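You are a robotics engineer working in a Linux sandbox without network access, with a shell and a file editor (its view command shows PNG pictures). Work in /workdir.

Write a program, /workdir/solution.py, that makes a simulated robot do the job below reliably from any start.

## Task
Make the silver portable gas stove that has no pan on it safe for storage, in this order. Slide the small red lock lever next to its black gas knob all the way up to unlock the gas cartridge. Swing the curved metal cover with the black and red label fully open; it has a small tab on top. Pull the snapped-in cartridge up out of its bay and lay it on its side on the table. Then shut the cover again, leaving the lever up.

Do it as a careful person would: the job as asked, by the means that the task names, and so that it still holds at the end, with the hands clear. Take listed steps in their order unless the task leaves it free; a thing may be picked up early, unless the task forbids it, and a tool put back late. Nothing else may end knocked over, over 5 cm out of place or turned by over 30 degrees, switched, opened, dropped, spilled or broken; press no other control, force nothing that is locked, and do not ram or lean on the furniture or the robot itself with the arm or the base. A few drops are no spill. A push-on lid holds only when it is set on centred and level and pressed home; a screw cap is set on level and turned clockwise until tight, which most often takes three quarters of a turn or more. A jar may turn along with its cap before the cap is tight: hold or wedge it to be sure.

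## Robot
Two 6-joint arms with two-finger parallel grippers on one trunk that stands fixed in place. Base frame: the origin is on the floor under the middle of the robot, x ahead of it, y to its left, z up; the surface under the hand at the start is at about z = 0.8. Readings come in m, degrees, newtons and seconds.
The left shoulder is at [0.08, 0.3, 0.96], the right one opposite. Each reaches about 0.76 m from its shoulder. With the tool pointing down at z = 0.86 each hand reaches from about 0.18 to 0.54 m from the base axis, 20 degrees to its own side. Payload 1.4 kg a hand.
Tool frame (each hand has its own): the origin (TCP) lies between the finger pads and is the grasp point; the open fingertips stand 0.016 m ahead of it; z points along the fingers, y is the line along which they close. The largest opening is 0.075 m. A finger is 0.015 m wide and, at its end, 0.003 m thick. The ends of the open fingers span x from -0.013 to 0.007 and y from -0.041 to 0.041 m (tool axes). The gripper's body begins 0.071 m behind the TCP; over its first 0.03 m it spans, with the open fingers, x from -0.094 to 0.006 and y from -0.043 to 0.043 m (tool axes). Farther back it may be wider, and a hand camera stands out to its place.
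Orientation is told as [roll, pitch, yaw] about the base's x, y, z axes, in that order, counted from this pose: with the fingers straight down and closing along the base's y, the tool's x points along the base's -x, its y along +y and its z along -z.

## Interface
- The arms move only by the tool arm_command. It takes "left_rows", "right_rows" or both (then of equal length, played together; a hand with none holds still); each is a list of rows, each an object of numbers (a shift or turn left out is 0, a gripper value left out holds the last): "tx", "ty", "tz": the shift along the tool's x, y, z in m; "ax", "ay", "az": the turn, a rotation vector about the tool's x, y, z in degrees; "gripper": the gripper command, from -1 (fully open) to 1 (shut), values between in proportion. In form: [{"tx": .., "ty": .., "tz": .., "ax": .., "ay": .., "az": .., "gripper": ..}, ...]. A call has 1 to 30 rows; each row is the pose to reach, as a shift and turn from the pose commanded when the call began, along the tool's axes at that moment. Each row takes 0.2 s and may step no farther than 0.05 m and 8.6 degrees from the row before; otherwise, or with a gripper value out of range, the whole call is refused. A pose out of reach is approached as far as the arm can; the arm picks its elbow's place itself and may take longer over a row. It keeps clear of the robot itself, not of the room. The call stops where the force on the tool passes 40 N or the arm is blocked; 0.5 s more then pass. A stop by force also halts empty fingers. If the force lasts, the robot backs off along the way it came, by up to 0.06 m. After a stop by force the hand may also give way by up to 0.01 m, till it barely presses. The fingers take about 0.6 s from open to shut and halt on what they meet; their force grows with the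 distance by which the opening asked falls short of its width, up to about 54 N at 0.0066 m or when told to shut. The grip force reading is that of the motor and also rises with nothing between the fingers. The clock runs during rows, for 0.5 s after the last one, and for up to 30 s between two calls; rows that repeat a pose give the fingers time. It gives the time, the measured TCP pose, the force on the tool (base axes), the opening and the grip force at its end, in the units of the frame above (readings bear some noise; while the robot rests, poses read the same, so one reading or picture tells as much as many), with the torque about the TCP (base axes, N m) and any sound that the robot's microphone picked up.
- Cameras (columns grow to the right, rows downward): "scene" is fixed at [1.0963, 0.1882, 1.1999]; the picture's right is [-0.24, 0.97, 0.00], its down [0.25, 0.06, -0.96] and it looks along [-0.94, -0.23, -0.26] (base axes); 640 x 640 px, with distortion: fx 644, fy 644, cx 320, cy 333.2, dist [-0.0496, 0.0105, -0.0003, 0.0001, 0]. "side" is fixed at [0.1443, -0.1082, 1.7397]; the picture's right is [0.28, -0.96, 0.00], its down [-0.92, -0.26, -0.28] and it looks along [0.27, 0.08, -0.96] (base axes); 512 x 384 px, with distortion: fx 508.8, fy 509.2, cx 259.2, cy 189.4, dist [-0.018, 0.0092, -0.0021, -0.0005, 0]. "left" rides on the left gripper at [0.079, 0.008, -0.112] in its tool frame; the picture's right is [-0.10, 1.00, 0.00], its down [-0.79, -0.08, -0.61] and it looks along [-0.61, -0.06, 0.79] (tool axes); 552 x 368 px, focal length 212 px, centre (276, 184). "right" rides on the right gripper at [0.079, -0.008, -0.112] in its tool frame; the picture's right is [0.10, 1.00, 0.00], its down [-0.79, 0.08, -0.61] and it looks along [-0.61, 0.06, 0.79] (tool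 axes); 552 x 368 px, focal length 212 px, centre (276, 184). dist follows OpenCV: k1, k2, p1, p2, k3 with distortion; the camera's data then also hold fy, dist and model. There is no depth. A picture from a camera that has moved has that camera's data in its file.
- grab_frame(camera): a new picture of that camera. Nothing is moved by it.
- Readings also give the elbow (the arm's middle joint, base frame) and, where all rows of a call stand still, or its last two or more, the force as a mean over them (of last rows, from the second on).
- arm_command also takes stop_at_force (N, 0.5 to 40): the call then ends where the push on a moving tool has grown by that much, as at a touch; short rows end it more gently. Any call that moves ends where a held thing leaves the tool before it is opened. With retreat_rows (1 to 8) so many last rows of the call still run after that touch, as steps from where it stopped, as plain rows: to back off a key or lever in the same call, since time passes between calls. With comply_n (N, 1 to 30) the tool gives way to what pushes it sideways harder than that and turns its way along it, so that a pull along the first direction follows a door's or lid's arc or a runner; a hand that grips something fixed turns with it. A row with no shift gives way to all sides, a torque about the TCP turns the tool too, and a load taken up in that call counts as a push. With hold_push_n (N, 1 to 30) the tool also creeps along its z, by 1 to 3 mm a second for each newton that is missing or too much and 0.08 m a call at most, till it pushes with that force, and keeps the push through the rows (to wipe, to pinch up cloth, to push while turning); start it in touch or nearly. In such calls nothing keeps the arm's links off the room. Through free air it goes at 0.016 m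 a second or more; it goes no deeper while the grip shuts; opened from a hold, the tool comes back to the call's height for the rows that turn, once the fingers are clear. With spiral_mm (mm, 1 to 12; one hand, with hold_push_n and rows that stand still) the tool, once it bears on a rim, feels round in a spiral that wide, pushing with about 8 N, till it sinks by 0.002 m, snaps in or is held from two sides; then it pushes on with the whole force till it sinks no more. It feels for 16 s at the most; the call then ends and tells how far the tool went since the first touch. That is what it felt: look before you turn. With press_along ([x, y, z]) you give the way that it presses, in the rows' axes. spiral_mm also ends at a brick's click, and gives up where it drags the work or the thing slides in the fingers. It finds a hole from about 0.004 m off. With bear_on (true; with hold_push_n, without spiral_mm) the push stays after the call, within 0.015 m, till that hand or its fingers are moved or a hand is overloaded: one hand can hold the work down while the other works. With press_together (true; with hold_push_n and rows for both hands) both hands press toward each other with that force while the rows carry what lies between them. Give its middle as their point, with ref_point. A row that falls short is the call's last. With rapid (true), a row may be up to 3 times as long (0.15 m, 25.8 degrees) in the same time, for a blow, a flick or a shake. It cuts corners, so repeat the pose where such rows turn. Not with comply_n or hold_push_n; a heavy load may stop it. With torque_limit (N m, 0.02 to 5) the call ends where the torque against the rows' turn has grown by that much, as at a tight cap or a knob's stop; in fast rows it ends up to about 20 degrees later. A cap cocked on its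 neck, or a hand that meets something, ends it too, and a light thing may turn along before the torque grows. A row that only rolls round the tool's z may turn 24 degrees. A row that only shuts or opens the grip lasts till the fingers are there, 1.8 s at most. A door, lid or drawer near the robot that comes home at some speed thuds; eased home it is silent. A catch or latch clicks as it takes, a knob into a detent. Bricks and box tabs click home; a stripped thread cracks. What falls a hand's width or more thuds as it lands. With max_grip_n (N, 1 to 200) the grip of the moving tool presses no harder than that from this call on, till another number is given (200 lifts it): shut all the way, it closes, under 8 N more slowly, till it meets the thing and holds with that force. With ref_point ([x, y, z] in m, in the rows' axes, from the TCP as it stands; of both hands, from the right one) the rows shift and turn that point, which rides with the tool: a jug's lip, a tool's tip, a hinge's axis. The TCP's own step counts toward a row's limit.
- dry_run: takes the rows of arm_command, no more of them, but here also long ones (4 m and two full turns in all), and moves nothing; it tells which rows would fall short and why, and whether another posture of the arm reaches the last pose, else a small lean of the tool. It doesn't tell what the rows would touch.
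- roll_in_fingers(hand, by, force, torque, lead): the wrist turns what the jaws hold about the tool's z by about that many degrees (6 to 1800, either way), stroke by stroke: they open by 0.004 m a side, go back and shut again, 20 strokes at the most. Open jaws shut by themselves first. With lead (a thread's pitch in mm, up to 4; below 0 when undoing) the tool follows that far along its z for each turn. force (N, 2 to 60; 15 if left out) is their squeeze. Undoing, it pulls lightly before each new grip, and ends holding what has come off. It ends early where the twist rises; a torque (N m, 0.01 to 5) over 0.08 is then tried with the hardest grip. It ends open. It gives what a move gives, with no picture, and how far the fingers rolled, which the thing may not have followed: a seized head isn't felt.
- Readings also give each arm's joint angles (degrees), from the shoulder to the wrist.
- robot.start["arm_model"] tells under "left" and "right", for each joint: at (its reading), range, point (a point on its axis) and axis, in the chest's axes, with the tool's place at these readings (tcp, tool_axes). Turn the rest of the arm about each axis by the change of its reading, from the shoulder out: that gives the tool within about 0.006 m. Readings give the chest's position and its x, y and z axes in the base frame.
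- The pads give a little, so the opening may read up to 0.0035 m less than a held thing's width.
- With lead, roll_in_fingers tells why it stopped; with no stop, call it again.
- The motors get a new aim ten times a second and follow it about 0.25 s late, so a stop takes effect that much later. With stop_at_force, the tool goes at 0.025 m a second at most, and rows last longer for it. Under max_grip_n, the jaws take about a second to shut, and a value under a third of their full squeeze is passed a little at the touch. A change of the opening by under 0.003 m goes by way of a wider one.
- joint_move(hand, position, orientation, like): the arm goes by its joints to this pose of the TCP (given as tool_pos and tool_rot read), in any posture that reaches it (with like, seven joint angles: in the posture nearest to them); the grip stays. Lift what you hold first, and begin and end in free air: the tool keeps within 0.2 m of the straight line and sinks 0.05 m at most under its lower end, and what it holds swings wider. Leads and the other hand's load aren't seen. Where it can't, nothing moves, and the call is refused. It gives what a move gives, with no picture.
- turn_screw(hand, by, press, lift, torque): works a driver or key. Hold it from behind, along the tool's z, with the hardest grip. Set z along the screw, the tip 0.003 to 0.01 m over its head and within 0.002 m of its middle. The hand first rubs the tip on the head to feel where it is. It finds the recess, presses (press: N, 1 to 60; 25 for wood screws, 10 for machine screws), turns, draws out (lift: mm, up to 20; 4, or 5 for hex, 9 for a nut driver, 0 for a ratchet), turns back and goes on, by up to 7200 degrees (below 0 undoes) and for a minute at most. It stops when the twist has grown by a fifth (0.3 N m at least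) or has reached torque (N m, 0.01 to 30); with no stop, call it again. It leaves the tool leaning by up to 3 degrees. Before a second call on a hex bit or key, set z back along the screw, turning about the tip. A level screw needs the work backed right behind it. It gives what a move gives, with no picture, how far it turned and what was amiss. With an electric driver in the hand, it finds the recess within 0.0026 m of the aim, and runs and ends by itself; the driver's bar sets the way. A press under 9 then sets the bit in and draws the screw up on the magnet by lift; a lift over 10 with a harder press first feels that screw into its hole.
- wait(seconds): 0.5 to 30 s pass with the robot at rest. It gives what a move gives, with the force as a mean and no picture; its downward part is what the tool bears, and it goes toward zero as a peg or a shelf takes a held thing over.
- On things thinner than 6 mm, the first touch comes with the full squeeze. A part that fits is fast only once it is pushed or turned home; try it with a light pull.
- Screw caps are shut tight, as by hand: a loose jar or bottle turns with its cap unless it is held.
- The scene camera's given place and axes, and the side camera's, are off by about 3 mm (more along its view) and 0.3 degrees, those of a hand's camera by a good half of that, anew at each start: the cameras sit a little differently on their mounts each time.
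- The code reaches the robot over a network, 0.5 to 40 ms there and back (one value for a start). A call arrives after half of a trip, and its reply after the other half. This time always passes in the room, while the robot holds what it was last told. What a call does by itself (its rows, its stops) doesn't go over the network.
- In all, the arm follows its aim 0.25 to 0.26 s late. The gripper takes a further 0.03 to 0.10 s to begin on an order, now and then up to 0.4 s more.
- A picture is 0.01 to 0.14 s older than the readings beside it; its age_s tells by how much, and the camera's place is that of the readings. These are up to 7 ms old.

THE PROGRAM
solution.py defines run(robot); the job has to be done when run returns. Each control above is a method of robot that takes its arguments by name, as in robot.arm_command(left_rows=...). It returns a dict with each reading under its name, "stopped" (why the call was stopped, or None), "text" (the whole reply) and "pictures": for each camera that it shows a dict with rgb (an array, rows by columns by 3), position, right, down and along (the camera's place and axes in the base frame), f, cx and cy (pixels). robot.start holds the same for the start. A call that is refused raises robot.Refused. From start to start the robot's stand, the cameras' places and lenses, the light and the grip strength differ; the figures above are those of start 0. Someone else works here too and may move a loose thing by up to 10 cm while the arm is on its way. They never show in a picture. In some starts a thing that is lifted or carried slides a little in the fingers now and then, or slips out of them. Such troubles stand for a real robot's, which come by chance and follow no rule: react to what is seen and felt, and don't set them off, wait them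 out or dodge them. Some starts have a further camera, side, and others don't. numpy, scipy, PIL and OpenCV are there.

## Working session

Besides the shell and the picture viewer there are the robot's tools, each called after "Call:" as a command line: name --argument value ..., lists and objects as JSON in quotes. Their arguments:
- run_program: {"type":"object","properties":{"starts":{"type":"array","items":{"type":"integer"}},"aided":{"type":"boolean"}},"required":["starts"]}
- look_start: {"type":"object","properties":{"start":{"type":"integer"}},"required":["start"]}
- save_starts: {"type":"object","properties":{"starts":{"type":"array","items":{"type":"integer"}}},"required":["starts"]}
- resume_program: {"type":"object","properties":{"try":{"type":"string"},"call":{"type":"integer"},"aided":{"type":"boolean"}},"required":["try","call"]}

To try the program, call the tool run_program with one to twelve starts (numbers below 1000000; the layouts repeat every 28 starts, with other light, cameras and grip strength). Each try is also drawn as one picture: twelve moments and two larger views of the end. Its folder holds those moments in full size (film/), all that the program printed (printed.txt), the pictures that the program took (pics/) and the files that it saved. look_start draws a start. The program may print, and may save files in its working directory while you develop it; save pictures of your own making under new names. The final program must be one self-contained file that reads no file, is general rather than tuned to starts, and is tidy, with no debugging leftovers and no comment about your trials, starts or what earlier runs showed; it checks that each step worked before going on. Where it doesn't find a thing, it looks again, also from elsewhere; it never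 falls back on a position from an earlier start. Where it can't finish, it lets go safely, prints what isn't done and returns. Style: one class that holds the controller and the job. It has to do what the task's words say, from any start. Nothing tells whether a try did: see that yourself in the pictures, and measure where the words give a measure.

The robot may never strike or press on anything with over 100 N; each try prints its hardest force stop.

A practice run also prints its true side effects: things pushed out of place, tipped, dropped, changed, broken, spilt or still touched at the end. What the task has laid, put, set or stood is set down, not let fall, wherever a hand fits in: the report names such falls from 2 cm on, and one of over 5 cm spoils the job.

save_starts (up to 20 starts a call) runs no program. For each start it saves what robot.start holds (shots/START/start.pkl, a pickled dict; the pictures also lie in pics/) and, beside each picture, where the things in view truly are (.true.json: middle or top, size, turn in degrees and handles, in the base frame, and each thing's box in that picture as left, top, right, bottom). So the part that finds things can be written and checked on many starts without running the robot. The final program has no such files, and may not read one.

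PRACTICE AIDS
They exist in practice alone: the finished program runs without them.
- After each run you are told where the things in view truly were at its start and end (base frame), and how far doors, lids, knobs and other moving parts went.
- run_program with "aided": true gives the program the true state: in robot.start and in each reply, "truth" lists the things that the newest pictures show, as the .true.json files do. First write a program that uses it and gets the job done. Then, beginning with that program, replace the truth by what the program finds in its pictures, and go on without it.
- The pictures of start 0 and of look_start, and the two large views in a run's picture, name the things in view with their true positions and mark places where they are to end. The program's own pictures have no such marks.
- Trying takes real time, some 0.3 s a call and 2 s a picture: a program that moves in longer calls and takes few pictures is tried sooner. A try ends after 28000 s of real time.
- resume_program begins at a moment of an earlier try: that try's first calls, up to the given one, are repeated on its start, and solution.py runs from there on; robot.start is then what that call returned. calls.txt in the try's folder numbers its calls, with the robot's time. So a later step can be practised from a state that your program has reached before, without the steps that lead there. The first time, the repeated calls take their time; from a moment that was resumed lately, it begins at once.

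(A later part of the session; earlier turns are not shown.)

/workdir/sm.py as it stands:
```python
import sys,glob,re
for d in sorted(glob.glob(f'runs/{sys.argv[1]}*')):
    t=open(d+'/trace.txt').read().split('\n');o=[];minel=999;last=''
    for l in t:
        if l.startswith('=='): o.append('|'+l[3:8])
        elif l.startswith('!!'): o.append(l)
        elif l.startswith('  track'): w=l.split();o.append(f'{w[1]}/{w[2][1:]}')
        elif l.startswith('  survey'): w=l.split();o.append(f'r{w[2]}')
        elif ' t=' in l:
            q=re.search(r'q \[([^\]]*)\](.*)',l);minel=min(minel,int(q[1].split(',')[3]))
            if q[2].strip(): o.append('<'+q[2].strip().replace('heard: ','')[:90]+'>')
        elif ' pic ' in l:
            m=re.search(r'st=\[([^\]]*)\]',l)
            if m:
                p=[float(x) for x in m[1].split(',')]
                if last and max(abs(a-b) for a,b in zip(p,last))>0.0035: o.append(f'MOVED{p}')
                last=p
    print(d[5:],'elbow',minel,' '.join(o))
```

```bash
cd /workdir && python3 sm.py 014
```

```text
014_start11 elbow 52 <right joints allow a turn about the tool's z of: [80.0, -150.0]> 215/.86 r0.5 |raise <right joints allow a turn about the tool's z of: [180.0, -50.0]> 148/.95 <right joints allow a turn about the tool's z of: [180.0, -50.0]> 95/.92 <right joints allow a turn about the tool's z of: [180.0, -50.0]> <right joints allow a turn about the tool's z of: [180.0, -50.0]> <right joints allow a turn about the tool's z of: [190.0, -50.0]> 96/.98 <left_mean force: [-0.11, -0.06, -0.08] right_mean force: [-2.18, -1.39, 2.4] right joints > <right joints allow a turn about the tool's z of: [190.0, -50.0]> <right joints allow a turn about the tool's z of: [190.0, -50.0]> <right joints allow a turn about the tool's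 z of: [190.0, -50.0]> <right joints allow a turn about the tool's z of: [190.0, -50.0]> <right joints allow a turn about the tool's z of: [190.0, -50.0]> <right joints allow a turn about the tool's z of: [190.0, -50.0]> <right joints allow a turn about the tool's z of: [190.0, -50.0]> <right joints allow a turn about the tool's z of: [190.0, -50.0]> <right joints allow a turn about the tool's z of: [190.0, -50.0] click> <right joints allow a turn about the tool's z of: [190.0, -50.0]> <right joints allow a turn about the tool's z of: [190.0, -50.0]> <left_mean force: [-0.33, -0.28, -0.18] right_mean force: [0.33, 0.03, -1.19] right joints > <right joints allow a turn about the tool's z of: [180.0, -50.0]> <right joints allow a turn about the tool's z of: [130.0, -110.0]> <right joints allow a turn about the tool's z of: [80.0, -160.0]> 212/.88 r25.5 |open_ <right joints allow a turn about the tool's z of: [90.0, -150.0]> 242/.77 <right joints allow a turn about the tool's z of: [90.0, -140.0]> 101/.65 <right joints allow a turn about the tool's z of: [90.0, -140.0]> <right joints allow a turn about the tool's z of: [100.0, -140.0]> <right joints allow a turn about the tool's z of: [100.0, -140.0]> <right joints allow a turn about the tool's z of: [100.0, -140.0]> <right joints allow a turn about the tool's z of: [100.0, -140.0]> <right joints allow a turn about the tool's z of: [100.0, -140.0]> <right joints allow a turn about the tool's z of: [100.0, -140.0]> <right joints allow a turn about the tool's z of: [100.0, -140.0]> <right joints allow a turn about the tool's z of: [100.0, -140.0]> <right joints allow a turn about the tool's z of: [100.0, -140.0]> <right joints allow a turn about the tool's z of: [90.0, -140.0]> <right joints allow a turn about the tool's z of: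 [90.0, -150.0]> <right joints allow a turn about the tool's z of: [100.0, -130.0]> <right joints allow a turn about the tool's z of: [100.0, -140.0]> <right joints allow a turn about the tool's z of: [80.0, -150.0]> 212/.87 r26.0 |move_ <right joints allow a turn about the tool's z of: [90.0, -150.0]> 168/.88 <right joints allow a turn about the tool's z of: [90.0, -150.0]> 132/.78 <right joints allow a turn about the tool's z of: [90.0, -150.0]> <right joints allow a turn about the tool's z of: [90.0, -150.0]> <right joints allow a turn about the tool's z of: [90.0, -150.0]> <right joints allow a turn about the tool's z of: [90.0, -150.0]> <left_mean force: [0.15, 0.06, 0.09] right_mean force: [-3.84, -1.93, 0.56] right joints al> <right joints allow a turn about the tool's z of: [90.0, -150.0]> <right joints allow a turn about the tool's z of: [90.0, -150.0]> <right joints allow a turn about the tool's z of: [90.0, -150.0] pop> <right joints allow a turn about the tool's z of: [90.0, -150.0]> <right joints allow a turn about the tool's z of: [90.0, -150.0]> <right joints allow a turn about the tool's z of: [110.0, -130.0]> <right joints allow a turn about the tool's z of: [120.0, -120.0]> |set_d <right joints allow a turn about the tool's z of: [120.0, -120.0]> <right joints allow a turn about the tool's z of: [120.0, -120.0]> <right joints allow a turn about the tool's z of: [120.0, -120.0]> <right joints allow a turn about the tool's z of: [120.0, -120.0]> <right joints allow a turn about the tool's z of: [120.0, -120.0]> <right joints allow a turn about the tool's z of: [120.0, -120.0]> <right joints allow a turn about the tool's z of: [120.0, -120.0]> <left_mean force: [-0.16, -0.16, -0.23] right_mean force: [-0.41, 0.07, -0.02] right joints> <right joints allow a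 turn about the tool's z of: [120.0, -120.0]> <right joints allow a turn about the tool's z of: [80.0, -150.0]> MOVED[0.545, 0.049, 0.849] 215/.89 r26.0 |shut_ <right joints allow a turn about the tool's z of: [90.0, -150.0]> 299/.82 <right joints allow a turn about the tool's z of: [100.0, -130.0]> <right joints allow a turn about the tool's z of: [100.0, -140.0]> <right joints allow a turn about the tool's z of: [100.0, -140.0]> <right joints allow a turn about the tool's z of: [90.0, -140.0]> <right joints allow a turn about the tool's z of: [90.0, -150.0]> <right joints allow a turn about the tool's z of: [90.0, -150.0]> <right joints allow a turn about the tool's z of: [80.0, -150.0] thud> <right joints allow a turn about the tool's z of: [80.0, -150.0]> <right joints allow a turn about the tool's z of: [80.0, -150.0]> <right joints allow a turn about the tool's z of: [80.0, -150.0]> <right joints allow a turn about the tool's z of: [80.0, -160.0]> 219/.91 r26.0
014_start12 elbow 43 <right joints allow a turn about the tool's z of: [80.0, -150.0]> 219/.95 r0.0 |raise <right joints allow a turn about the tool's z of: [180.0, -50.0]> 157/.97 <right joints allow a turn about the tool's z of: [190.0, -50.0]> 106/.96 <right joints allow a turn about the tool's z of: [190.0, -50.0]> <right joints allow a turn about the tool's z of: [190.0, -50.0]> <right joints allow a turn about the tool's z of: [190.0, -40.0]> 96/.94 <left_mean force: [-0.12, 0.2, -0.06] right_mean force: [-2.9, -2.92, 1.91] right joints al> <right joints allow a turn about the tool's z of: [190.0, -40.0]> <right joints allow a turn about the tool's z of: [190.0, -40.0]> <right joints allow a turn about the tool's z of: [190.0, -40.0]> <right joints allow a turn about the tool's z of: [190.0, -40.0]> <right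 joints allow a turn about the tool's z of: [190.0, -40.0]> <right joints allow a turn about the tool's z of: [190.0, -40.0]> <right joints allow a turn about the tool's z of: [190.0, -40.0]> <right joints allow a turn about the tool's z of: [190.0, -40.0]> <right joints allow a turn about the tool's z of: [190.0, -40.0]> <right joints allow a turn about the tool's z of: [190.0, -40.0] click> <right joints allow a turn about the tool's z of: [190.0, -40.0]> <right joints allow a turn about the tool's z of: [190.0, -40.0]> <left_mean force: [-0.06, -0.11, -0.07] right_mean force: [1.31, 1.2, -1.38] right joints a> <right joints allow a turn about the tool's z of: [190.0, -50.0]> <right joints allow a turn about the tool's z of: [140.0, -100.0]> <right joints allow a turn about the tool's z of: [90.0, -150.0]> 237/.9 r25.5 |open_ <right joints allow a turn about the tool's z of: [90.0, -140.0]> 188/.73 <right joints allow a turn about the tool's z of: [100.0, -130.0]> 88/.68 <right joints allow a turn about the tool's z of: [100.0, -130.0]> <right joints allow a turn about the tool's z of: [100.0, -130.0]> <right joints allow a turn about the tool's z of: [100.0, -130.0]> <right joints allow a turn about the tool's z of: [100.0, -130.0]> <right joints allow a turn about the tool's z of: [100.0, -130.0]> <right joints allow a turn about the tool's z of: [100.0, -130.0]> <right joints allow a turn about the tool's z of: [100.0, -130.0]> <right joints allow a turn about the tool's z of: [100.0, -130.0]> <right joints allow a turn about the tool's z of: [100.0, -140.0]> <right joints allow a turn about the tool's z of: [100.0, -140.0]> <right joints allow a turn about the tool's z of: [90.0, -140.0]> <right joints allow a turn about the tool's z of: [90.0, -140.0]> <right joints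 allow a turn about the tool's z of: [100.0, -130.0]> <right joints allow a turn about the tool's z of: [100.0, -130.0]> <right joints allow a turn about the tool's z of: [90.0, -150.0]> 237/.9 r25.5 |move_ <right joints allow a turn about the tool's z of: [90.0, -150.0]> 182/.88 <right joints allow a turn about the tool's z of: [80.0, -150.0]> 136/.89 <right joints allow a turn about the tool's z of: [90.0, -150.0]> <right joints allow a turn about the tool's z of: [90.0, -150.0]> <right joints allow a turn about the tool's z of: [90.0, -150.0]> <right joints allow a turn about the tool's z of: [90.0, -150.0]> <left_mean force: [0.03, 0.01, -0.11] right_mean force: [-6.21, -2.79, 0.98] right joints a> <right joints allow a turn about the tool's z of: [90.0, -150.0]> <right joints allow a turn about the tool's z of: [80.0, -150.0]> <right joints allow a turn about the tool's z of: [80.0, -150.0]> <right joints allow a turn about the tool's z of: [80.0, -150.0] pop> <right joints allow a turn about the tool's z of: [90.0, -150.0]> <right joints allow a turn about the tool's z of: [110.0, -130.0]> <right joints allow a turn about the tool's z of: [120.0, -120.0]> |set_d <right joints allow a turn about the tool's z of: [120.0, -120.0]> <right joints allow a turn about the tool's z of: [120.0, -120.0]> <right joints allow a turn about the tool's z of: [120.0, -120.0]> <right joints allow a turn about the tool's z of: [120.0, -120.0]> <right joints allow a turn about the tool's z of: [120.0, -120.0]> <right joints allow a turn about the tool's z of: [120.0, -120.0]> <left_mean force: [-0.04, 0.23, -0.15] right_mean force: [-0.46, 0.07, -0.45] right joints > <right joints allow a turn about the tool's z of: [120.0, -120.0]> <right joints allow a turn about the tool's z of: [90.0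, -150.0]> MOVED[0.593, 0.048, 0.849] 238/.91 r25.0 |shut_ <right joints allow a turn about the tool's z of: [90.0, -150.0]> 287/.8 <right joints allow a turn about the tool's z of: [100.0, -140.0]> <right joints allow a turn about the tool's z of: [100.0, -140.0]> <right joints allow a turn about the tool's z of: [90.0, -140.0]> <right joints allow a turn about the tool's z of: [90.0, -150.0]> <right joints allow a turn about the tool's z of: [80.0, -150.0]> <right joints allow a turn about the tool's z of: [80.0, -150.0]> <right joints allow a turn about the tool's z of: [80.0, -150.0]> <right joints allow a turn about the tool's z of: [80.0, -150.0] thud> <right joints allow a turn about the tool's z of: [80.0, -150.0]> <right joints allow a turn about the tool's z of: [80.0, -150.0]> <right joints allow a turn about the tool's z of: [80.0, -160.0]> 239/.91 r25.5
014_start13 elbow 56 <right joints allow a turn about the tool's z of: [80.0, -150.0]> 225/.86 r0.0 |raise <right joints allow a turn about the tool's z of: [70.0, -60.0]> 130/.0 <right joints allow a turn about the tool's z of: [170.0, -10.0]> 99/.95 <right joints allow a turn about the tool's z of: [170.0, -10.0]> <right joints allow a turn about the tool's z of: [180.0, -30.0]> 74/.94 <right joints allow a turn about the tool's z of: [180.0, -40.0]> <left_mean force: [-0.14, -0.11, 0.06] right_mean force: [-1.91, -2.23, 1.63] right joints > <right joints allow a turn about the tool's z of: [180.0, -40.0]> <right joints allow a turn about the tool's z of: [180.0, -50.0]> <right joints allow a turn about the tool's z of: [180.0, -60.0]> <right joints allow a turn about the tool's z of: [180.0, -60.0]> <right joints allow a turn about the tool's z of: [180.0, -60.0]> <right joints allow a turn about the tool's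 z of: [180.0, -60.0]> <right joints allow a turn about the tool's z of: [180.0, -60.0]> <right joints allow a turn about the tool's z of: [180.0, -60.0] click> <right joints allow a turn about the tool's z of: [180.0, -60.0]> <right joints allow a turn about the tool's z of: [180.0, -60.0]> <left_mean force: [0.16, 0.08, -0.18] right_mean force: [-0.67, -0.53, -0.65] right joints > <right joints allow a turn about the tool's z of: [170.0, -60.0]> <right joints allow a turn about the tool's z of: [120.0, -120.0]> <right joints allow a turn about the tool's z of: [80.0, -160.0]> 222/.93 r26.0 |open_ <right joints allow a turn about the tool's z of: [70.0, -160.0]> 339/.85 <right joints allow a turn about the tool's z of: [80.0, -150.0]> 113/.7 <right joints allow a turn about the tool's z of: [80.0, -150.0]> <right joints allow a turn about the tool's z of: [80.0, -150.0]> <right joints allow a turn about the tool's z of: [80.0, -150.0]> <right joints allow a turn about the tool's z of: [90.0, -150.0]> <right joints allow a turn about the tool's z of: [90.0, -150.0]> <right joints allow a turn about the tool's z of: [90.0, -150.0]> <right joints allow a turn about the tool's z of: [90.0, -150.0]> <right joints allow a turn about the tool's z of: [90.0, -150.0]> <right joints allow a turn about the tool's z of: [90.0, -150.0]> <right joints allow a turn about the tool's z of: [90.0, -150.0]> <right joints allow a turn about the tool's z of: [80.0, -150.0]> <right joints allow a turn about the tool's z of: [80.0, -160.0]> <right joints allow a turn about the tool's z of: [90.0, -140.0]> <right joints allow a turn about the tool's z of: [90.0, -150.0]> <right joints allow a turn about the tool's z of: [80.0, -160.0]> 221/.92 r26.0 |move_ <right joints allow a turn about the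 tool's z of: [90.0, -150.0]> 170/.89 <right joints allow a turn about the tool's z of: [80.0, -150.0]> 133/.8 <right joints allow a turn about the tool's z of: [80.0, -150.0]> <right joints allow a turn about the tool's z of: [80.0, -150.0]> <right joints allow a turn about the tool's z of: [80.0, -150.0]> <right joints allow a turn about the tool's z of: [80.0, -150.0]> <left_mean force: [0.24, -0.04, 0.09] right_mean force: [-1.62, -1.17, 1.48] right joints a> <right joints allow a turn about the tool's z of: [80.0, -150.0]> <right joints allow a turn about the tool's z of: [80.0, -150.0] pop> <right joints allow a turn about the tool's z of: [80.0, -150.0]> <right joints allow a turn about the tool's z of: [80.0, -150.0]> <right joints allow a turn about the tool's z of: [80.0, -150.0]> <right joints allow a turn about the tool's z of: [110.0, -130.0]> <right joints allow a turn about the tool's z of: [110.0, -130.0]> |set_d <right joints allow a turn about the tool's z of: [110.0, -130.0]> <right joints allow a turn about the tool's z of: [110.0, -130.0]> <right joints allow a turn about the tool's z of: [110.0, -130.0]> <right joints allow a turn about the tool's z of: [110.0, -130.0]> <right joints allow a turn about the tool's z of: [110.0, -130.0]> <right joints allow a turn about the tool's z of: [110.0, -130.0]> <right joints allow a turn about the tool's z of: [110.0, -130.0]> <left_mean force: [-0.04, -0.23, -0.07] right_mean force: [1.19, 0.35, 0.52] right joints a> <right joints allow a turn about the tool's z of: [110.0, -130.0]> <right joints allow a turn about the tool's z of: [80.0, -160.0]> 223/.93 r26.0 |shut_ <right joints allow a turn about the tool's z of: [90.0, -150.0]> 304/.84 <right joints allow a turn about the tool's z of: [100.0, -140.0]> <right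 joints allow a turn about the tool's z of: [100.0, -140.0]> <right joints allow a turn about the tool's z of: [100.0, -140.0]> <right joints allow a turn about the tool's z of: [90.0, -150.0]> <right joints allow a turn about the tool's z of: [90.0, -150.0]> <right joints allow a turn about the tool's z of: [80.0, -150.0]> <right joints allow a turn about the tool's z of: [80.0, -160.0]> <right joints allow a turn about the tool's z of: [80.0, -160.0] thud> <right joints allow a turn about the tool's z of: [80.0, -160.0]> <right joints allow a turn about the tool's z of: [80.0, -160.0]> <right joints allow a turn about the tool's z of: [80.0, -160.0]> 222/.92 r25.5
< truncated lines 4-6 >
...right joints allow a turn about the tool's z of: [180.0, -60.0]> <right joints allow a turn about the tool's z of: [180.0, -60.0] click> <right joints allow a turn about the tool's z of: [180.0, -60.0]> <right joints allow a turn about the tool's z of: [180.0, -60.0]> <left_mean force: [0.15, -0.15, -0.08] right_mean force: [-0.89, -0.87, 1.51] right joints > <right joints allow a turn about the tool's z of: [170.0, -60.0]> <right joints allow a turn about the tool's z of: [130.0, -110.0]> <right joints allow a turn about the tool's z of: [80.0, -160.0]> 207/.87 r26.0 |open_ <right joints allow a turn about the tool's z of: [80.0, -160.0]> 346/.84 <right joints allow a turn about the tool's z of: [80.0, -150.0]> 107/.67 <right joints allow a turn about the tool's z of: [90.0, -150.0]> <right joints allow a turn about the tool's z of: [90.0, -150.0]> <right joints allow a turn about the tool's z of: [90.0, -150.0]> <right joints allow a turn about the tool's z of: [90.0, -150.0]> <right joints allow a turn about the tool's z of: [90.0, -150.0]> <right joints allow a turn about the tool's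 z of: [90.0, -150.0]> <right joints allow a turn about the tool's z of: [90.0, -150.0]> <right joints allow a turn about the tool's z of: [90.0, -150.0]> <right joints allow a turn about the tool's z of: [90.0, -140.0]> <right joints allow a turn about the tool's z of: [90.0, -150.0]> <right joints allow a turn about the tool's z of: [80.0, -150.0]> <right joints allow a turn about the tool's z of: [100.0, -140.0]> <right joints allow a turn about the tool's z of: [90.0, -140.0]> <right joints allow a turn about the tool's z of: [80.0, -160.0]> 205/.84 r26.0 |move_ <right joints allow a turn about the tool's z of: [90.0, -150.0]> 164/.83 <right joints allow a turn about the tool's z of: [90.0, -150.0]> 106/.67 <right joints allow a turn about the tool's z of: [80.0, -150.0]> <right joints allow a turn about the tool's z of: [80.0, -150.0]> <right joints allow a turn about the tool's z of: [80.0, -150.0]> <right joints allow a turn about the tool's z of: [80.0, -150.0]> <left_mean force: [0.39, -0.13, -0.19] right_mean force: [0.65, -0.78, 2.39] right joints a> <right joints allow a turn about the tool's z of: [80.0, -150.0]> <right joints allow a turn about the tool's z of: [80.0, -150.0] pop> <right joints allow a turn about the tool's z of: [80.0, -150.0]> <right joints allow a turn about the tool's z of: [80.0, -150.0] stopped in row 3 (right ha> <right joints allow a turn about the tool's z of: [80.0, -150.0]> <right joints allow a turn about the tool's z of: [100.0, -130.0]> <right joints allow a turn about the tool's z of: [110.0, -130.0]> |set_d <right joints allow a turn about the tool's z of: [110.0, -130.0]> <left_mean force: [-0.04, -0.32, -0.01] right_mean force: [-0.15, 0.6, 1.76] right joints a> <left_mean force: [-0.19, -0.07, 0.06] right_mean force: [-3.29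, 0.17, 0.47] right joints a> <right joints allow a turn about the tool's z of: [110.0, -130.0]> <right joints allow a turn about the tool's z of: [80.0, -160.0]> 187/.78 r26.0 |shut_ <right joints allow a turn about the tool's z of: [90.0, -150.0]> 290/.8 <right joints allow a turn about the tool's z of: [100.0, -130.0]> <right joints allow a turn about the tool's z of: [100.0, -130.0]> <right joints allow a turn about the tool's z of: [100.0, -140.0]> <right joints allow a turn about the tool's z of: [90.0, -140.0]> <right joints allow a turn about the tool's z of: [90.0, -150.0]> <right joints allow a turn about the tool's z of: [90.0, -150.0]> <right joints allow a turn about the tool's z of: [80.0, -150.0] thud> <right joints allow a turn about the tool's z of: [80.0, -150.0]> <right joints allow a turn about the tool's z of: [80.0, -160.0]> <right joints allow a turn about the tool's z of: [80.0, -160.0]> <right joints allow a turn about the tool's z of: [80.0, -160.0]> 199/.83 r26.0
014_start18 elbow 50 <right joints allow a turn about the tool's z of: [80.0, -150.0]> 220/.92 r0.5 |raise <right joints allow a turn about the tool's z of: [180.0, -50.0]> 118/.98 <right joints allow a turn about the tool's z of: [180.0, -50.0]> 100/.99 <right joints allow a turn about the tool's z of: [180.0, -40.0]> <right joints allow a turn about the tool's z of: [180.0, -50.0]> 77/.97 <right joints allow a turn about the tool's z of: [180.0, -50.0]> <left_mean force: [0.0, 0.09, 0.1] right_mean force: [-1.85, -1.28, 1.5] right joints allow> <right joints allow a turn about the tool's z of: [180.0, -50.0]> <right joints allow a turn about the tool's z of: [180.0, -50.0]> <right joints allow a turn about the tool's z of: [180.0, -50.0]> <right joints allow a turn about the tool's z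 of: [180.0, -50.0]> <right joints allow a turn about the tool's z of: [180.0, -50.0]> <right joints allow a turn about the tool's z of: [180.0, -50.0]> <right joints allow a turn about the tool's z of: [180.0, -50.0] click> <right joints allow a turn about the tool's z of: [180.0, -50.0]> <right joints allow a turn about the tool's z of: [180.0, -50.0]> <left_mean force: [0.01, -0.04, 0.14] right_mean force: [-0.37, -0.31, 0.54] right joints a> <right joints allow a turn about the tool's z of: [180.0, -60.0]> <right joints allow a turn about the tool's z of: [130.0, -110.0]> <right joints allow a turn about the tool's z of: [80.0, -160.0]> 218/.92 r26.0 |open_ <right joints allow a turn about the tool's z of: [80.0, -150.0]> 243/.8 <right joints allow a turn about the tool's z of: [90.0, -140.0]> 94/.61 <right joints allow a turn about the tool's z of: [90.0, -140.0]> <right joints allow a turn about the tool's z of: [90.0, -140.0]> <right joints allow a turn about the tool's z of: [90.0, -140.0]> <right joints allow a turn about the tool's z of: [90.0, -140.0]> <right joints allow a turn about the tool's z of: [90.0, -140.0]> <right joints allow a turn about the tool's z of: [90.0, -140.0]> <right joints allow a turn about the tool's z of: [90.0, -140.0]> <right joints allow a turn about the tool's z of: [90.0, -140.0]> <right joints allow a turn about the tool's z of: [90.0, -140.0]> <right joints allow a turn about the tool's z of: [90.0, -140.0]> <right joints allow a turn about the tool's z of: [90.0, -150.0]> <right joints allow a turn about the tool's z of: [80.0, -150.0]> <right joints allow a turn about the tool's z of: [100.0, -140.0]> <right joints allow a turn about the tool's z of: [90.0, -140.0]> <right joints allow a turn about the tool's z of: [80.0, -160.0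]> 220/.92 r26.0 |move_ <right joints allow a turn about the tool's z of: [90.0, -150.0]> 168/.88 <right joints allow a turn about the tool's z of: [90.0, -150.0]> 153/.86 <right joints allow a turn about the tool's z of: [90.0, -150.0]> <right joints allow a turn about the tool's z of: [90.0, -150.0]> <right joints allow a turn about the tool's z of: [80.0, -150.0]> <right joints allow a turn about the tool's z of: [80.0, -150.0]> <left_mean force: [-0.01, 0.02, -0.01] right_mean force: [-4.87, -2.21, 1.3] right joints a> <right joints allow a turn about the tool's z of: [80.0, -150.0]> <right joints allow a turn about the tool's z of: [80.0, -150.0] pop> <right joints allow a turn about the tool's z of: [80.0, -150.0]> <right joints allow a turn about the tool's z of: [80.0, -150.0]> <right joints allow a turn about the tool's z of: [80.0, -150.0] stopped in row 5 (right ha> <right joints allow a turn about the tool's z of: [100.0, -130.0]> <right joints allow a turn about the tool's z of: [110.0, -120.0]> |set_d <right joints allow a turn about the tool's z of: [110.0, -120.0]> <left_mean force: [-0.02, 0.0, 0.05] right_mean force: [-1.32, 0.16, 1.52] right joints all> <left_mean force: [0.16, 0.13, 0.01] right_mean force: [-0.9, 0.41, 1.29] right joints allo> <right joints allow a turn about the tool's z of: [110.0, -120.0]> <right joints allow a turn about the tool's z of: [80.0, -160.0]> 217/.92 r26.0 |shut_ <right joints allow a turn about the tool's z of: [90.0, -150.0]> 301/.84 <right joints allow a turn about the tool's z of: [100.0, -140.0]> <right joints allow a turn about the tool's z of: [100.0, -140.0]> <right joints allow a turn about the tool's z of: [100.0, -140.0]> <right joints allow a turn about the tool's z of: [90.0, -140.0]> <right joints allow a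 turn about the tool's z of: [90.0, -150.0]> <right joints allow a turn about the tool's z of: [90.0, -150.0]> <right joints allow a turn about the tool's z of: [80.0, -150.0]> <right joints allow a turn about the tool's z of: [80.0, -150.0] thud> <right joints allow a turn about the tool's z of: [80.0, -150.0]> <right joints allow a turn about the tool's z of: [80.0, -150.0]> <right joints allow a turn about the tool's z of: [80.0, -160.0]> 218/.91 r26.0
014_start9 elbow 47 <right joints allow a turn about the tool's z of: [80.0, -150.0]> 217/.93 r0.5 |raise <right joints allow a turn about the tool's z of: [180.0, -50.0]> 174/.98 <right joints allow a turn about the tool's z of: [190.0, -50.0]> 106/.98 <right joints allow a turn about the tool's z of: [190.0, -50.0]> <right joints allow a turn about the tool's z of: [190.0, -50.0]> <right joints allow a turn about the tool's z of: [190.0, -40.0]> 105/.99 <right joints allow a turn about the tool's z of: [190.0, -40.0]> <left_mean force: [-0.14, -0.1, 0.03] right_mean force: [-3.03, -2.35, 1.78] right joints a> <right joints allow a turn about the tool's z of: [190.0, -40.0]> <right joints allow a turn about the tool's z of: [190.0, -40.0]> <right joints allow a turn about the tool's z of: [190.0, -40.0]> <right joints allow a turn about the tool's z of: [190.0, -40.0]> <right joints allow a turn about the tool's z of: [190.0, -40.0]> <right joints allow a turn about the tool's z of: [190.0, -40.0]> <right joints allow a turn about the tool's z of: [190.0, -40.0]> <right joints allow a turn about the tool's z of: [190.0, -40.0]> <right joints allow a turn about the tool's z of: [190.0, -40.0]> <right joints allow a turn about the tool's z of: [190.0, -40.0] click> <right joints allow a turn about the tool's z of: [190.0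, -40.0]> <right joints allow a turn about the tool's z of: [190.0, -40.0]> <left_mean force: [-0.39, 0.14, 0.0] right_mean force: [-0.87, 0.33, -0.33] right joints al> <right joints allow a turn about the tool's z of: [190.0, -50.0]> <right joints allow a turn about the tool's z of: [140.0, -100.0]> <right joints allow a turn about the tool's z of: [90.0, -150.0]> 238/.91 r25.5 |open_ <right joints allow a turn about the tool's z of: [90.0, -140.0]> 207/.8 <right joints allow a turn about the tool's z of: [100.0, -130.0]> 90/.7 <right joints allow a turn about the tool's z of: [100.0, -130.0]> <right joints allow a turn about the tool's z of: [100.0, -130.0]> <right joints allow a turn about the tool's z of: [100.0, -130.0]> <right joints allow a turn about the tool's z of: [100.0, -130.0]> <right joints allow a turn about the tool's z of: [100.0, -130.0]> <right joints allow a turn about the tool's z of: [100.0, -130.0]> <right joints allow a turn about the tool's z of: [100.0, -130.0]> <right joints allow a turn about the tool's z of: [100.0, -130.0]> <right joints allow a turn about the tool's z of: [100.0, -130.0]> <right joints allow a turn about the tool's z of: [100.0, -130.0]> <right joints allow a turn about the tool's z of: [100.0, -140.0]> <right joints allow a turn about the tool's z of: [90.0, -140.0]> <right joints allow a turn about the tool's z of: [100.0, -130.0]> <right joints allow a turn about the tool's z of: [100.0, -130.0]> <right joints allow a turn about the tool's z of: [90.0, -150.0]> 238/.91 r25.5 |move_ <right joints allow a turn about the tool's z of: [90.0, -150.0]> 180/.87 <right joints allow a turn about the tool's z of: [90.0, -150.0]> 123/.9 <right joints allow a turn about the tool's z of: [90.0, -150.0]> <right joints allow a turn about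 the tool's z of: [90.0, -150.0]> <right joints allow a turn about the tool's z of: [90.0, -150.0]> <right joints allow a turn about the tool's z of: [80.0, -150.0]> <left_mean force: [-0.11, 0.21, 0.02] right_mean force: [-6.26, -2.82, 1.34] right joints a> <right joints allow a turn about the tool's z of: [80.0, -150.0]> <right joints allow a turn about the tool's z of: [80.0, -150.0]> <right joints allow a turn about the tool's z of: [80.0, -150.0]> <right joints allow a turn about the tool's z of: [80.0, -150.0] pop> <right joints allow a turn about the tool's z of: [80.0, -150.0]> <right joints allow a turn about the tool's z of: [110.0, -130.0]> <right joints allow a turn about the tool's z of: [120.0, -120.0]> |set_d <right joints allow a turn about the tool's z of: [120.0, -120.0]> <right joints allow a turn about the tool's z of: [120.0, -120.0]> <right joints allow a turn about the tool's z of: [120.0, -120.0]> <right joints allow a turn about the tool's z of: [120.0, -120.0]> <right joints allow a turn about the tool's z of: [120.0, -120.0]> <right joints allow a turn about the tool's z of: [120.0, -120.0]> <left_mean force: [0.12, -0.03, -0.12] right_mean force: [1.34, 0.22, 0.17] right joints al> <right joints allow a turn about the tool's z of: [120.0, -120.0]> <right joints allow a turn about the tool's z of: [90.0, -150.0]> MOVED[0.595, 0.05, 0.849] 238/.91 r25.5 |shut_ <right joints allow a turn about the tool's z of: [90.0, -140.0]> 305/.85 <right joints allow a turn about the tool's z of: [100.0, -140.0]> <right joints allow a turn about the tool's z of: [100.0, -140.0]> <right joints allow a turn about the tool's z of: [90.0, -140.0]> <right joints allow a turn about the tool's z of: [90.0, -140.0]> <right joints allow a turn about the tool's z of: [90.0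, -150.0]> <right joints allow a turn about the tool's z of: [80.0, -150.0]> <right joints allow a turn about the tool's z of: [80.0, -150.0] thud> <right joints allow a turn about the tool's z of: [80.0, -150.0]> <right joints allow a turn about the tool's z of: [80.0, -150.0]> <right joints allow a turn about the tool's z of: [80.0, -150.0]> <right joints allow a turn about the tool's z of: [80.0, -150.0]> 237/.92 r25.5
```

```bash
cd /workdir && cat build.sh && cat src/a_geometry.py src/b_edges.py src/c_model.py
```

```text
cd /workdir; cat src/a_*.py src/b_*.py src/c_*.py src/d_*.py src/e_*.py > solution.py; [ "$1" = final ] || cat src/z_debug.py >> solution.py; python3 -c "import solution"
"""Make the gas stove without a pan safe for storage, with the right arm and its hand camera.

Lengths are in millimetres and angles in degrees. The stove frame has its origin on the table under
the middle of the stove, x from its front to its back, y to the left and z up. The arm's readings
stray from the truth with its posture, so the stove's outline is fitted anew in the hand camera
close to every action. After each step the robot looks the stove over and picks the next step from
what it sees.
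"""
from types import SimpleNamespace

import cv2
import numpy as np
from numpy.linalg import inv, norm
from scipy.ndimage import map_coordinates, maximum_filter
from scipy.optimize import least_squares
from scipy.spatial.transform import Rotation

X, Y, Z = np.eye(3)
TABLE_Z = 800.0
FINGERS_DOWN = np.diag([-1.0, 1.0, -1.0])
WIDE = 75.0
FINGERTIP = 16.0

LEVER = np.array([-135.0, -69.0, 34.0])
LEVER_TRAVEL = 26.0
HINGE = np.array([0.0, -150.0, 28.0])
SHUT, OPEN = 0.0, 105.0
BAY = np.array([-3.0, -101.0, 52.0])
CARTRIDGE_RADIUS = 33.0
BAND_HALF = 44.3


# ---------------------------------------------------------------- poses

def pose(position=(0, 0, 0), rotation=np.eye(3)):
    T = np.eye(4)
    T[:3, :3], T[:3, 3] = rotation, position
    return T


def turn(vector):
    return Rotation.from_rotvec(np.array(vector, float), degrees=True).as_matrix()


def rotvec(rotation):
    return Rotation.from_matrix(rotation).as_rotvec(degrees=True)


def about(point, vector, shift=(0, 0, 0)):
    """A turn about a point, followed by a shift."""
    R = turn(vector)
    return pose(point - R @ point + shift, R)


def apply(T, points):
    return np.asarray(points) @ T[:3, :3].T + T[:3, 3]


def hand(position, pitch, lean=0.0, spin=0.0, yaw=0.0):
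    """A tool pose: fingers down, spun about themselves, pitched forward, then yawed and leant to the right."""
    return pose(position, turn(lean * X) @ turn(yaw * Z) @ turn(-pitch * Y) @ turn(spin * Z) @ FINGERS_DOWN)


def round_hinge(angle, radius, x):
    """A point on a circle about the cover's hinge; the angle counts up from the stove's side."""
    return HINGE + turn(angle * X) @ (x, radius, 0)


# ---------------------------------------------------------------- outlines

GREY, RED = 0, 1
EDGE = np.dtype([(name, float, 3) for name in ("point", "along", "across", "normal")] + [("channel", int)])
SPACING = 4.5


def edge(points, across, normal, channel=GREY):
    """Samples of an outline. `across` points to its brighter (or redder) side, `normal` out of the surface."""
    E = np.zeros(len(points), EDGE)
    E["point"], E["along"], E["across"], E["channel"] = points, np.gradient(points, axis=0), across, channel
    E["normal"] = normal / norm(normal, axis=-1, keepdims=True)
    return E


def join(*parts):
    return np.concatenate(parts)


def moved(E, T):
    E = E.copy()
    E["point"] = apply(T, E["point"])
    for name in ("along", "across", "normal"):
        E[name] = E[name] @ T[:3, :3].T
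    return E


def spaced(length):
    count = max(2, int(length / SPACING))
    return (np.arange(count)[:, None] + 0.5) / count


def line(a, b, across, normal, channel=GREY):
    step = np.subtract(b, a)
    return edge(a + spaced(norm(step)) * step, across, normal, channel)


def rectangle(corner, u, v, normal, inward, channel=GREY):
    """A patch that is brighter (inward 1) or darker (inward -1) than what surrounds it."""
    a, du, dv = np.array(corner), inward * u / norm(u), inward * v / norm(v)
    return join(line(a, a + u, dv, normal, channel), line(a + v, a + u + v, -dv, normal, channel),
                line(a, a + v, du, normal, channel), line(a + u, a + u + v, -du, normal, channel))


def radial(angle):
    """The direction across the x axis at this angle from straight up, counted toward the left."""
    return np.sin(np.radians(angle)) * Y + np.cos(np.radians(angle)) * Z


def fan(radius, first, last):
    return radial(first + (last - first) * spaced(np.radians(last - first) * radius))


def hoop(axis, radius, x, first, last, sign, channel=GREY):
    """An arc round a cylinder that lies along x."""
    out = fan(radius, first, last)
    return edge(axis + x * X + radius * out, sign * X, out, channel)


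def stripe(axis, radius, first, last, angle, sign, channel=GREY):
    """A straight line on a cylinder that lies along x."""
    base = axis + radius * radial(angle)
    return line(base + first * X, base + last * X, sign * radial(angle + 90), radial(angle), channel)


P0=dict(fx=-112.3,sy0=-42.2,sy1=107.0,sz0=31.4,sz1=56.9,bz0=16.4,by=-54.9,bz1=66.1,ux=0.7,uy=44.5,uz=82.8,ur=38.1,hx=-112.8,hy=-101.3,hz=39.0,hr=48.4,hs=-147.0,kx=-138.1,ky0=-107.6,ky1=-105.0,kz0=53.6,kz1=64.3,ty0=-107.0,ty1=-105.3,tz0=66.7,tz1=71.0,ay=-101.5,az=39.1,ar=50.4,cx=-96.1,lx0=-70.1,lx1=97.6,lx2=-19.0,lx3=46.6,la0=-43.7,la1=-11.7,la2=39.9,tx0=-15.8,tx1=24.7,tby0=-76.2,tby1=-57.5,tbz=85.1,s0=-72.1,sp=18.7,sw=3.5,sy=-145.4,iy=-150.7,iw=3.5,py=-54.8,vf=-132.1,vb=-114.5,vr=-78.7,vl=-60.2,v0=30.2,v1=35.5,gx=-3.0,gh=43.8,gy=-101.0,gz=52.0,gr=33.0)
P=SimpleNamespace(**P0)
def body_edges():
    x=P.fx
    out=fan(37.4,0,360)[:,[2,1,0]]
    housing=fan(47,-88,60)
    return join(rectangle((x,P.sy0,P.sz0),(P.sy1-P.sy0)*Y,(P.sz1-P.sz0)*Z,-X,-1),
        line((x,-45,P.bz0),(x,135,P.bz0),Z,-X),line((x,P.by,38),(x,P.by,64),Y,-X),line((x,-50,P.bz1),(x,140,P.bz1),Z,-X),
        edge((P.ux,P.uy,P.uz)+P.ur*out,out,Z),
        edge((P.hx,P.hy,P.hz)+P.hr*housing,housing,-X),line((P.hx,P.hs,19),(P.hx,P.hs,42),-Y,-X),
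        rectangle((P.kx,P.ky0,P.kz0),(P.ky1-P.ky0)*Y,(P.kz1-P.kz0)*Z,-X,1),
        rectangle((P.hx,P.ty0,P.tz0),(P.ty1-P.ty0)*Y,(P.tz1-P.tz0)*Z,-X,1))
def slots(y,w,normal,z0,z1):
    return [line((x+w*s,y,z0),(x+w*s,y,z1),s*X,normal) for x in P.s0+P.sp*np.arange(10) for s in(-1,1)]
def shut_cover_edges():
    A,R=np.array([0,P.ay,P.az]),P.ar
    E=[hoop(A,R,P.cx,-62,55,1),hoop(A,R,P.lx0,P.la1,P.la2,-1),hoop(A,R,P.lx1,P.la1,P.la2,1),stripe(A,R,P.lx2,P.lx3,P.la0,-1),
       stripe(A,R,P.lx0,-20,P.la2,1),stripe(A,R,45,P.lx1,P.la2,1),rectangle((P.tx0,P.tby0,P.tbz),(P.tx1-P.tx0)*X,(P.tby1-P.tby0)*Y,Z,1)]
    for a,b in((P.lx0,P.lx2),(P.lx3,P.lx1)):
        E+=[hoop(A,R,a,P.la0,P.la1,1,RED),hoop(A,R,b,P.la0,P.la1,-1,RED),stripe(A,R,a,b,P.la1,-1,RED),stripe(A,R,a,b,P.la0,1,RED)]
    return join(*E,*slots(P.sy,P.sw,-Y,35,49))
def open_cover_edges():
    return join(moved(join(*slots(P.iy,P.iw,Y,40,52)),about(HINGE,OPEN*X)),line((-95,P.py,P.bz1),(100,P.py,P.bz1),Y,Z))
def lever_edges(rise,eye):
    low,high=np.array([P.vf,P.vr,P.v0+rise]),np.array([P.vb,P.vl,P.v1+rise])
    middle,half=(low+high)/2,(high-low)/2
    E=[]
    for axis in range(3):
        u,v,w=np.roll(np.eye(3),-axis,0)
        for a in(-v,v):
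            for b in(-w,w):
                c=middle+half*(a+b)
                if ((eye-c)@a>0)!=((eye-c)@b>0):
                    E.append(edge(c+np.linspace(-0.6,0.6,2 if axis==2 else 6)[:,None]*half*u,-(a+b),eye-c,RED))
    return join(*E)
def cartridge_edges(place,eye):
    _,y,z=apply(inv(place),eye);r=P.gr
    middle,half=np.degrees(np.arctan2(y,z)),np.degrees(np.arccos(r/max(np.hypot(y,z),40)))
    E=[]
    for s in(-1,1):
        flank=radial(middle+s*half)
        E+=[hoop(np.zeros(3),r,s*P.gh,middle-half,middle+half,-s,RED),line(r*flank-42*X,r*flank+42*X,-flank,radial(middle),RED)]
    return moved(join(*E),place)
```

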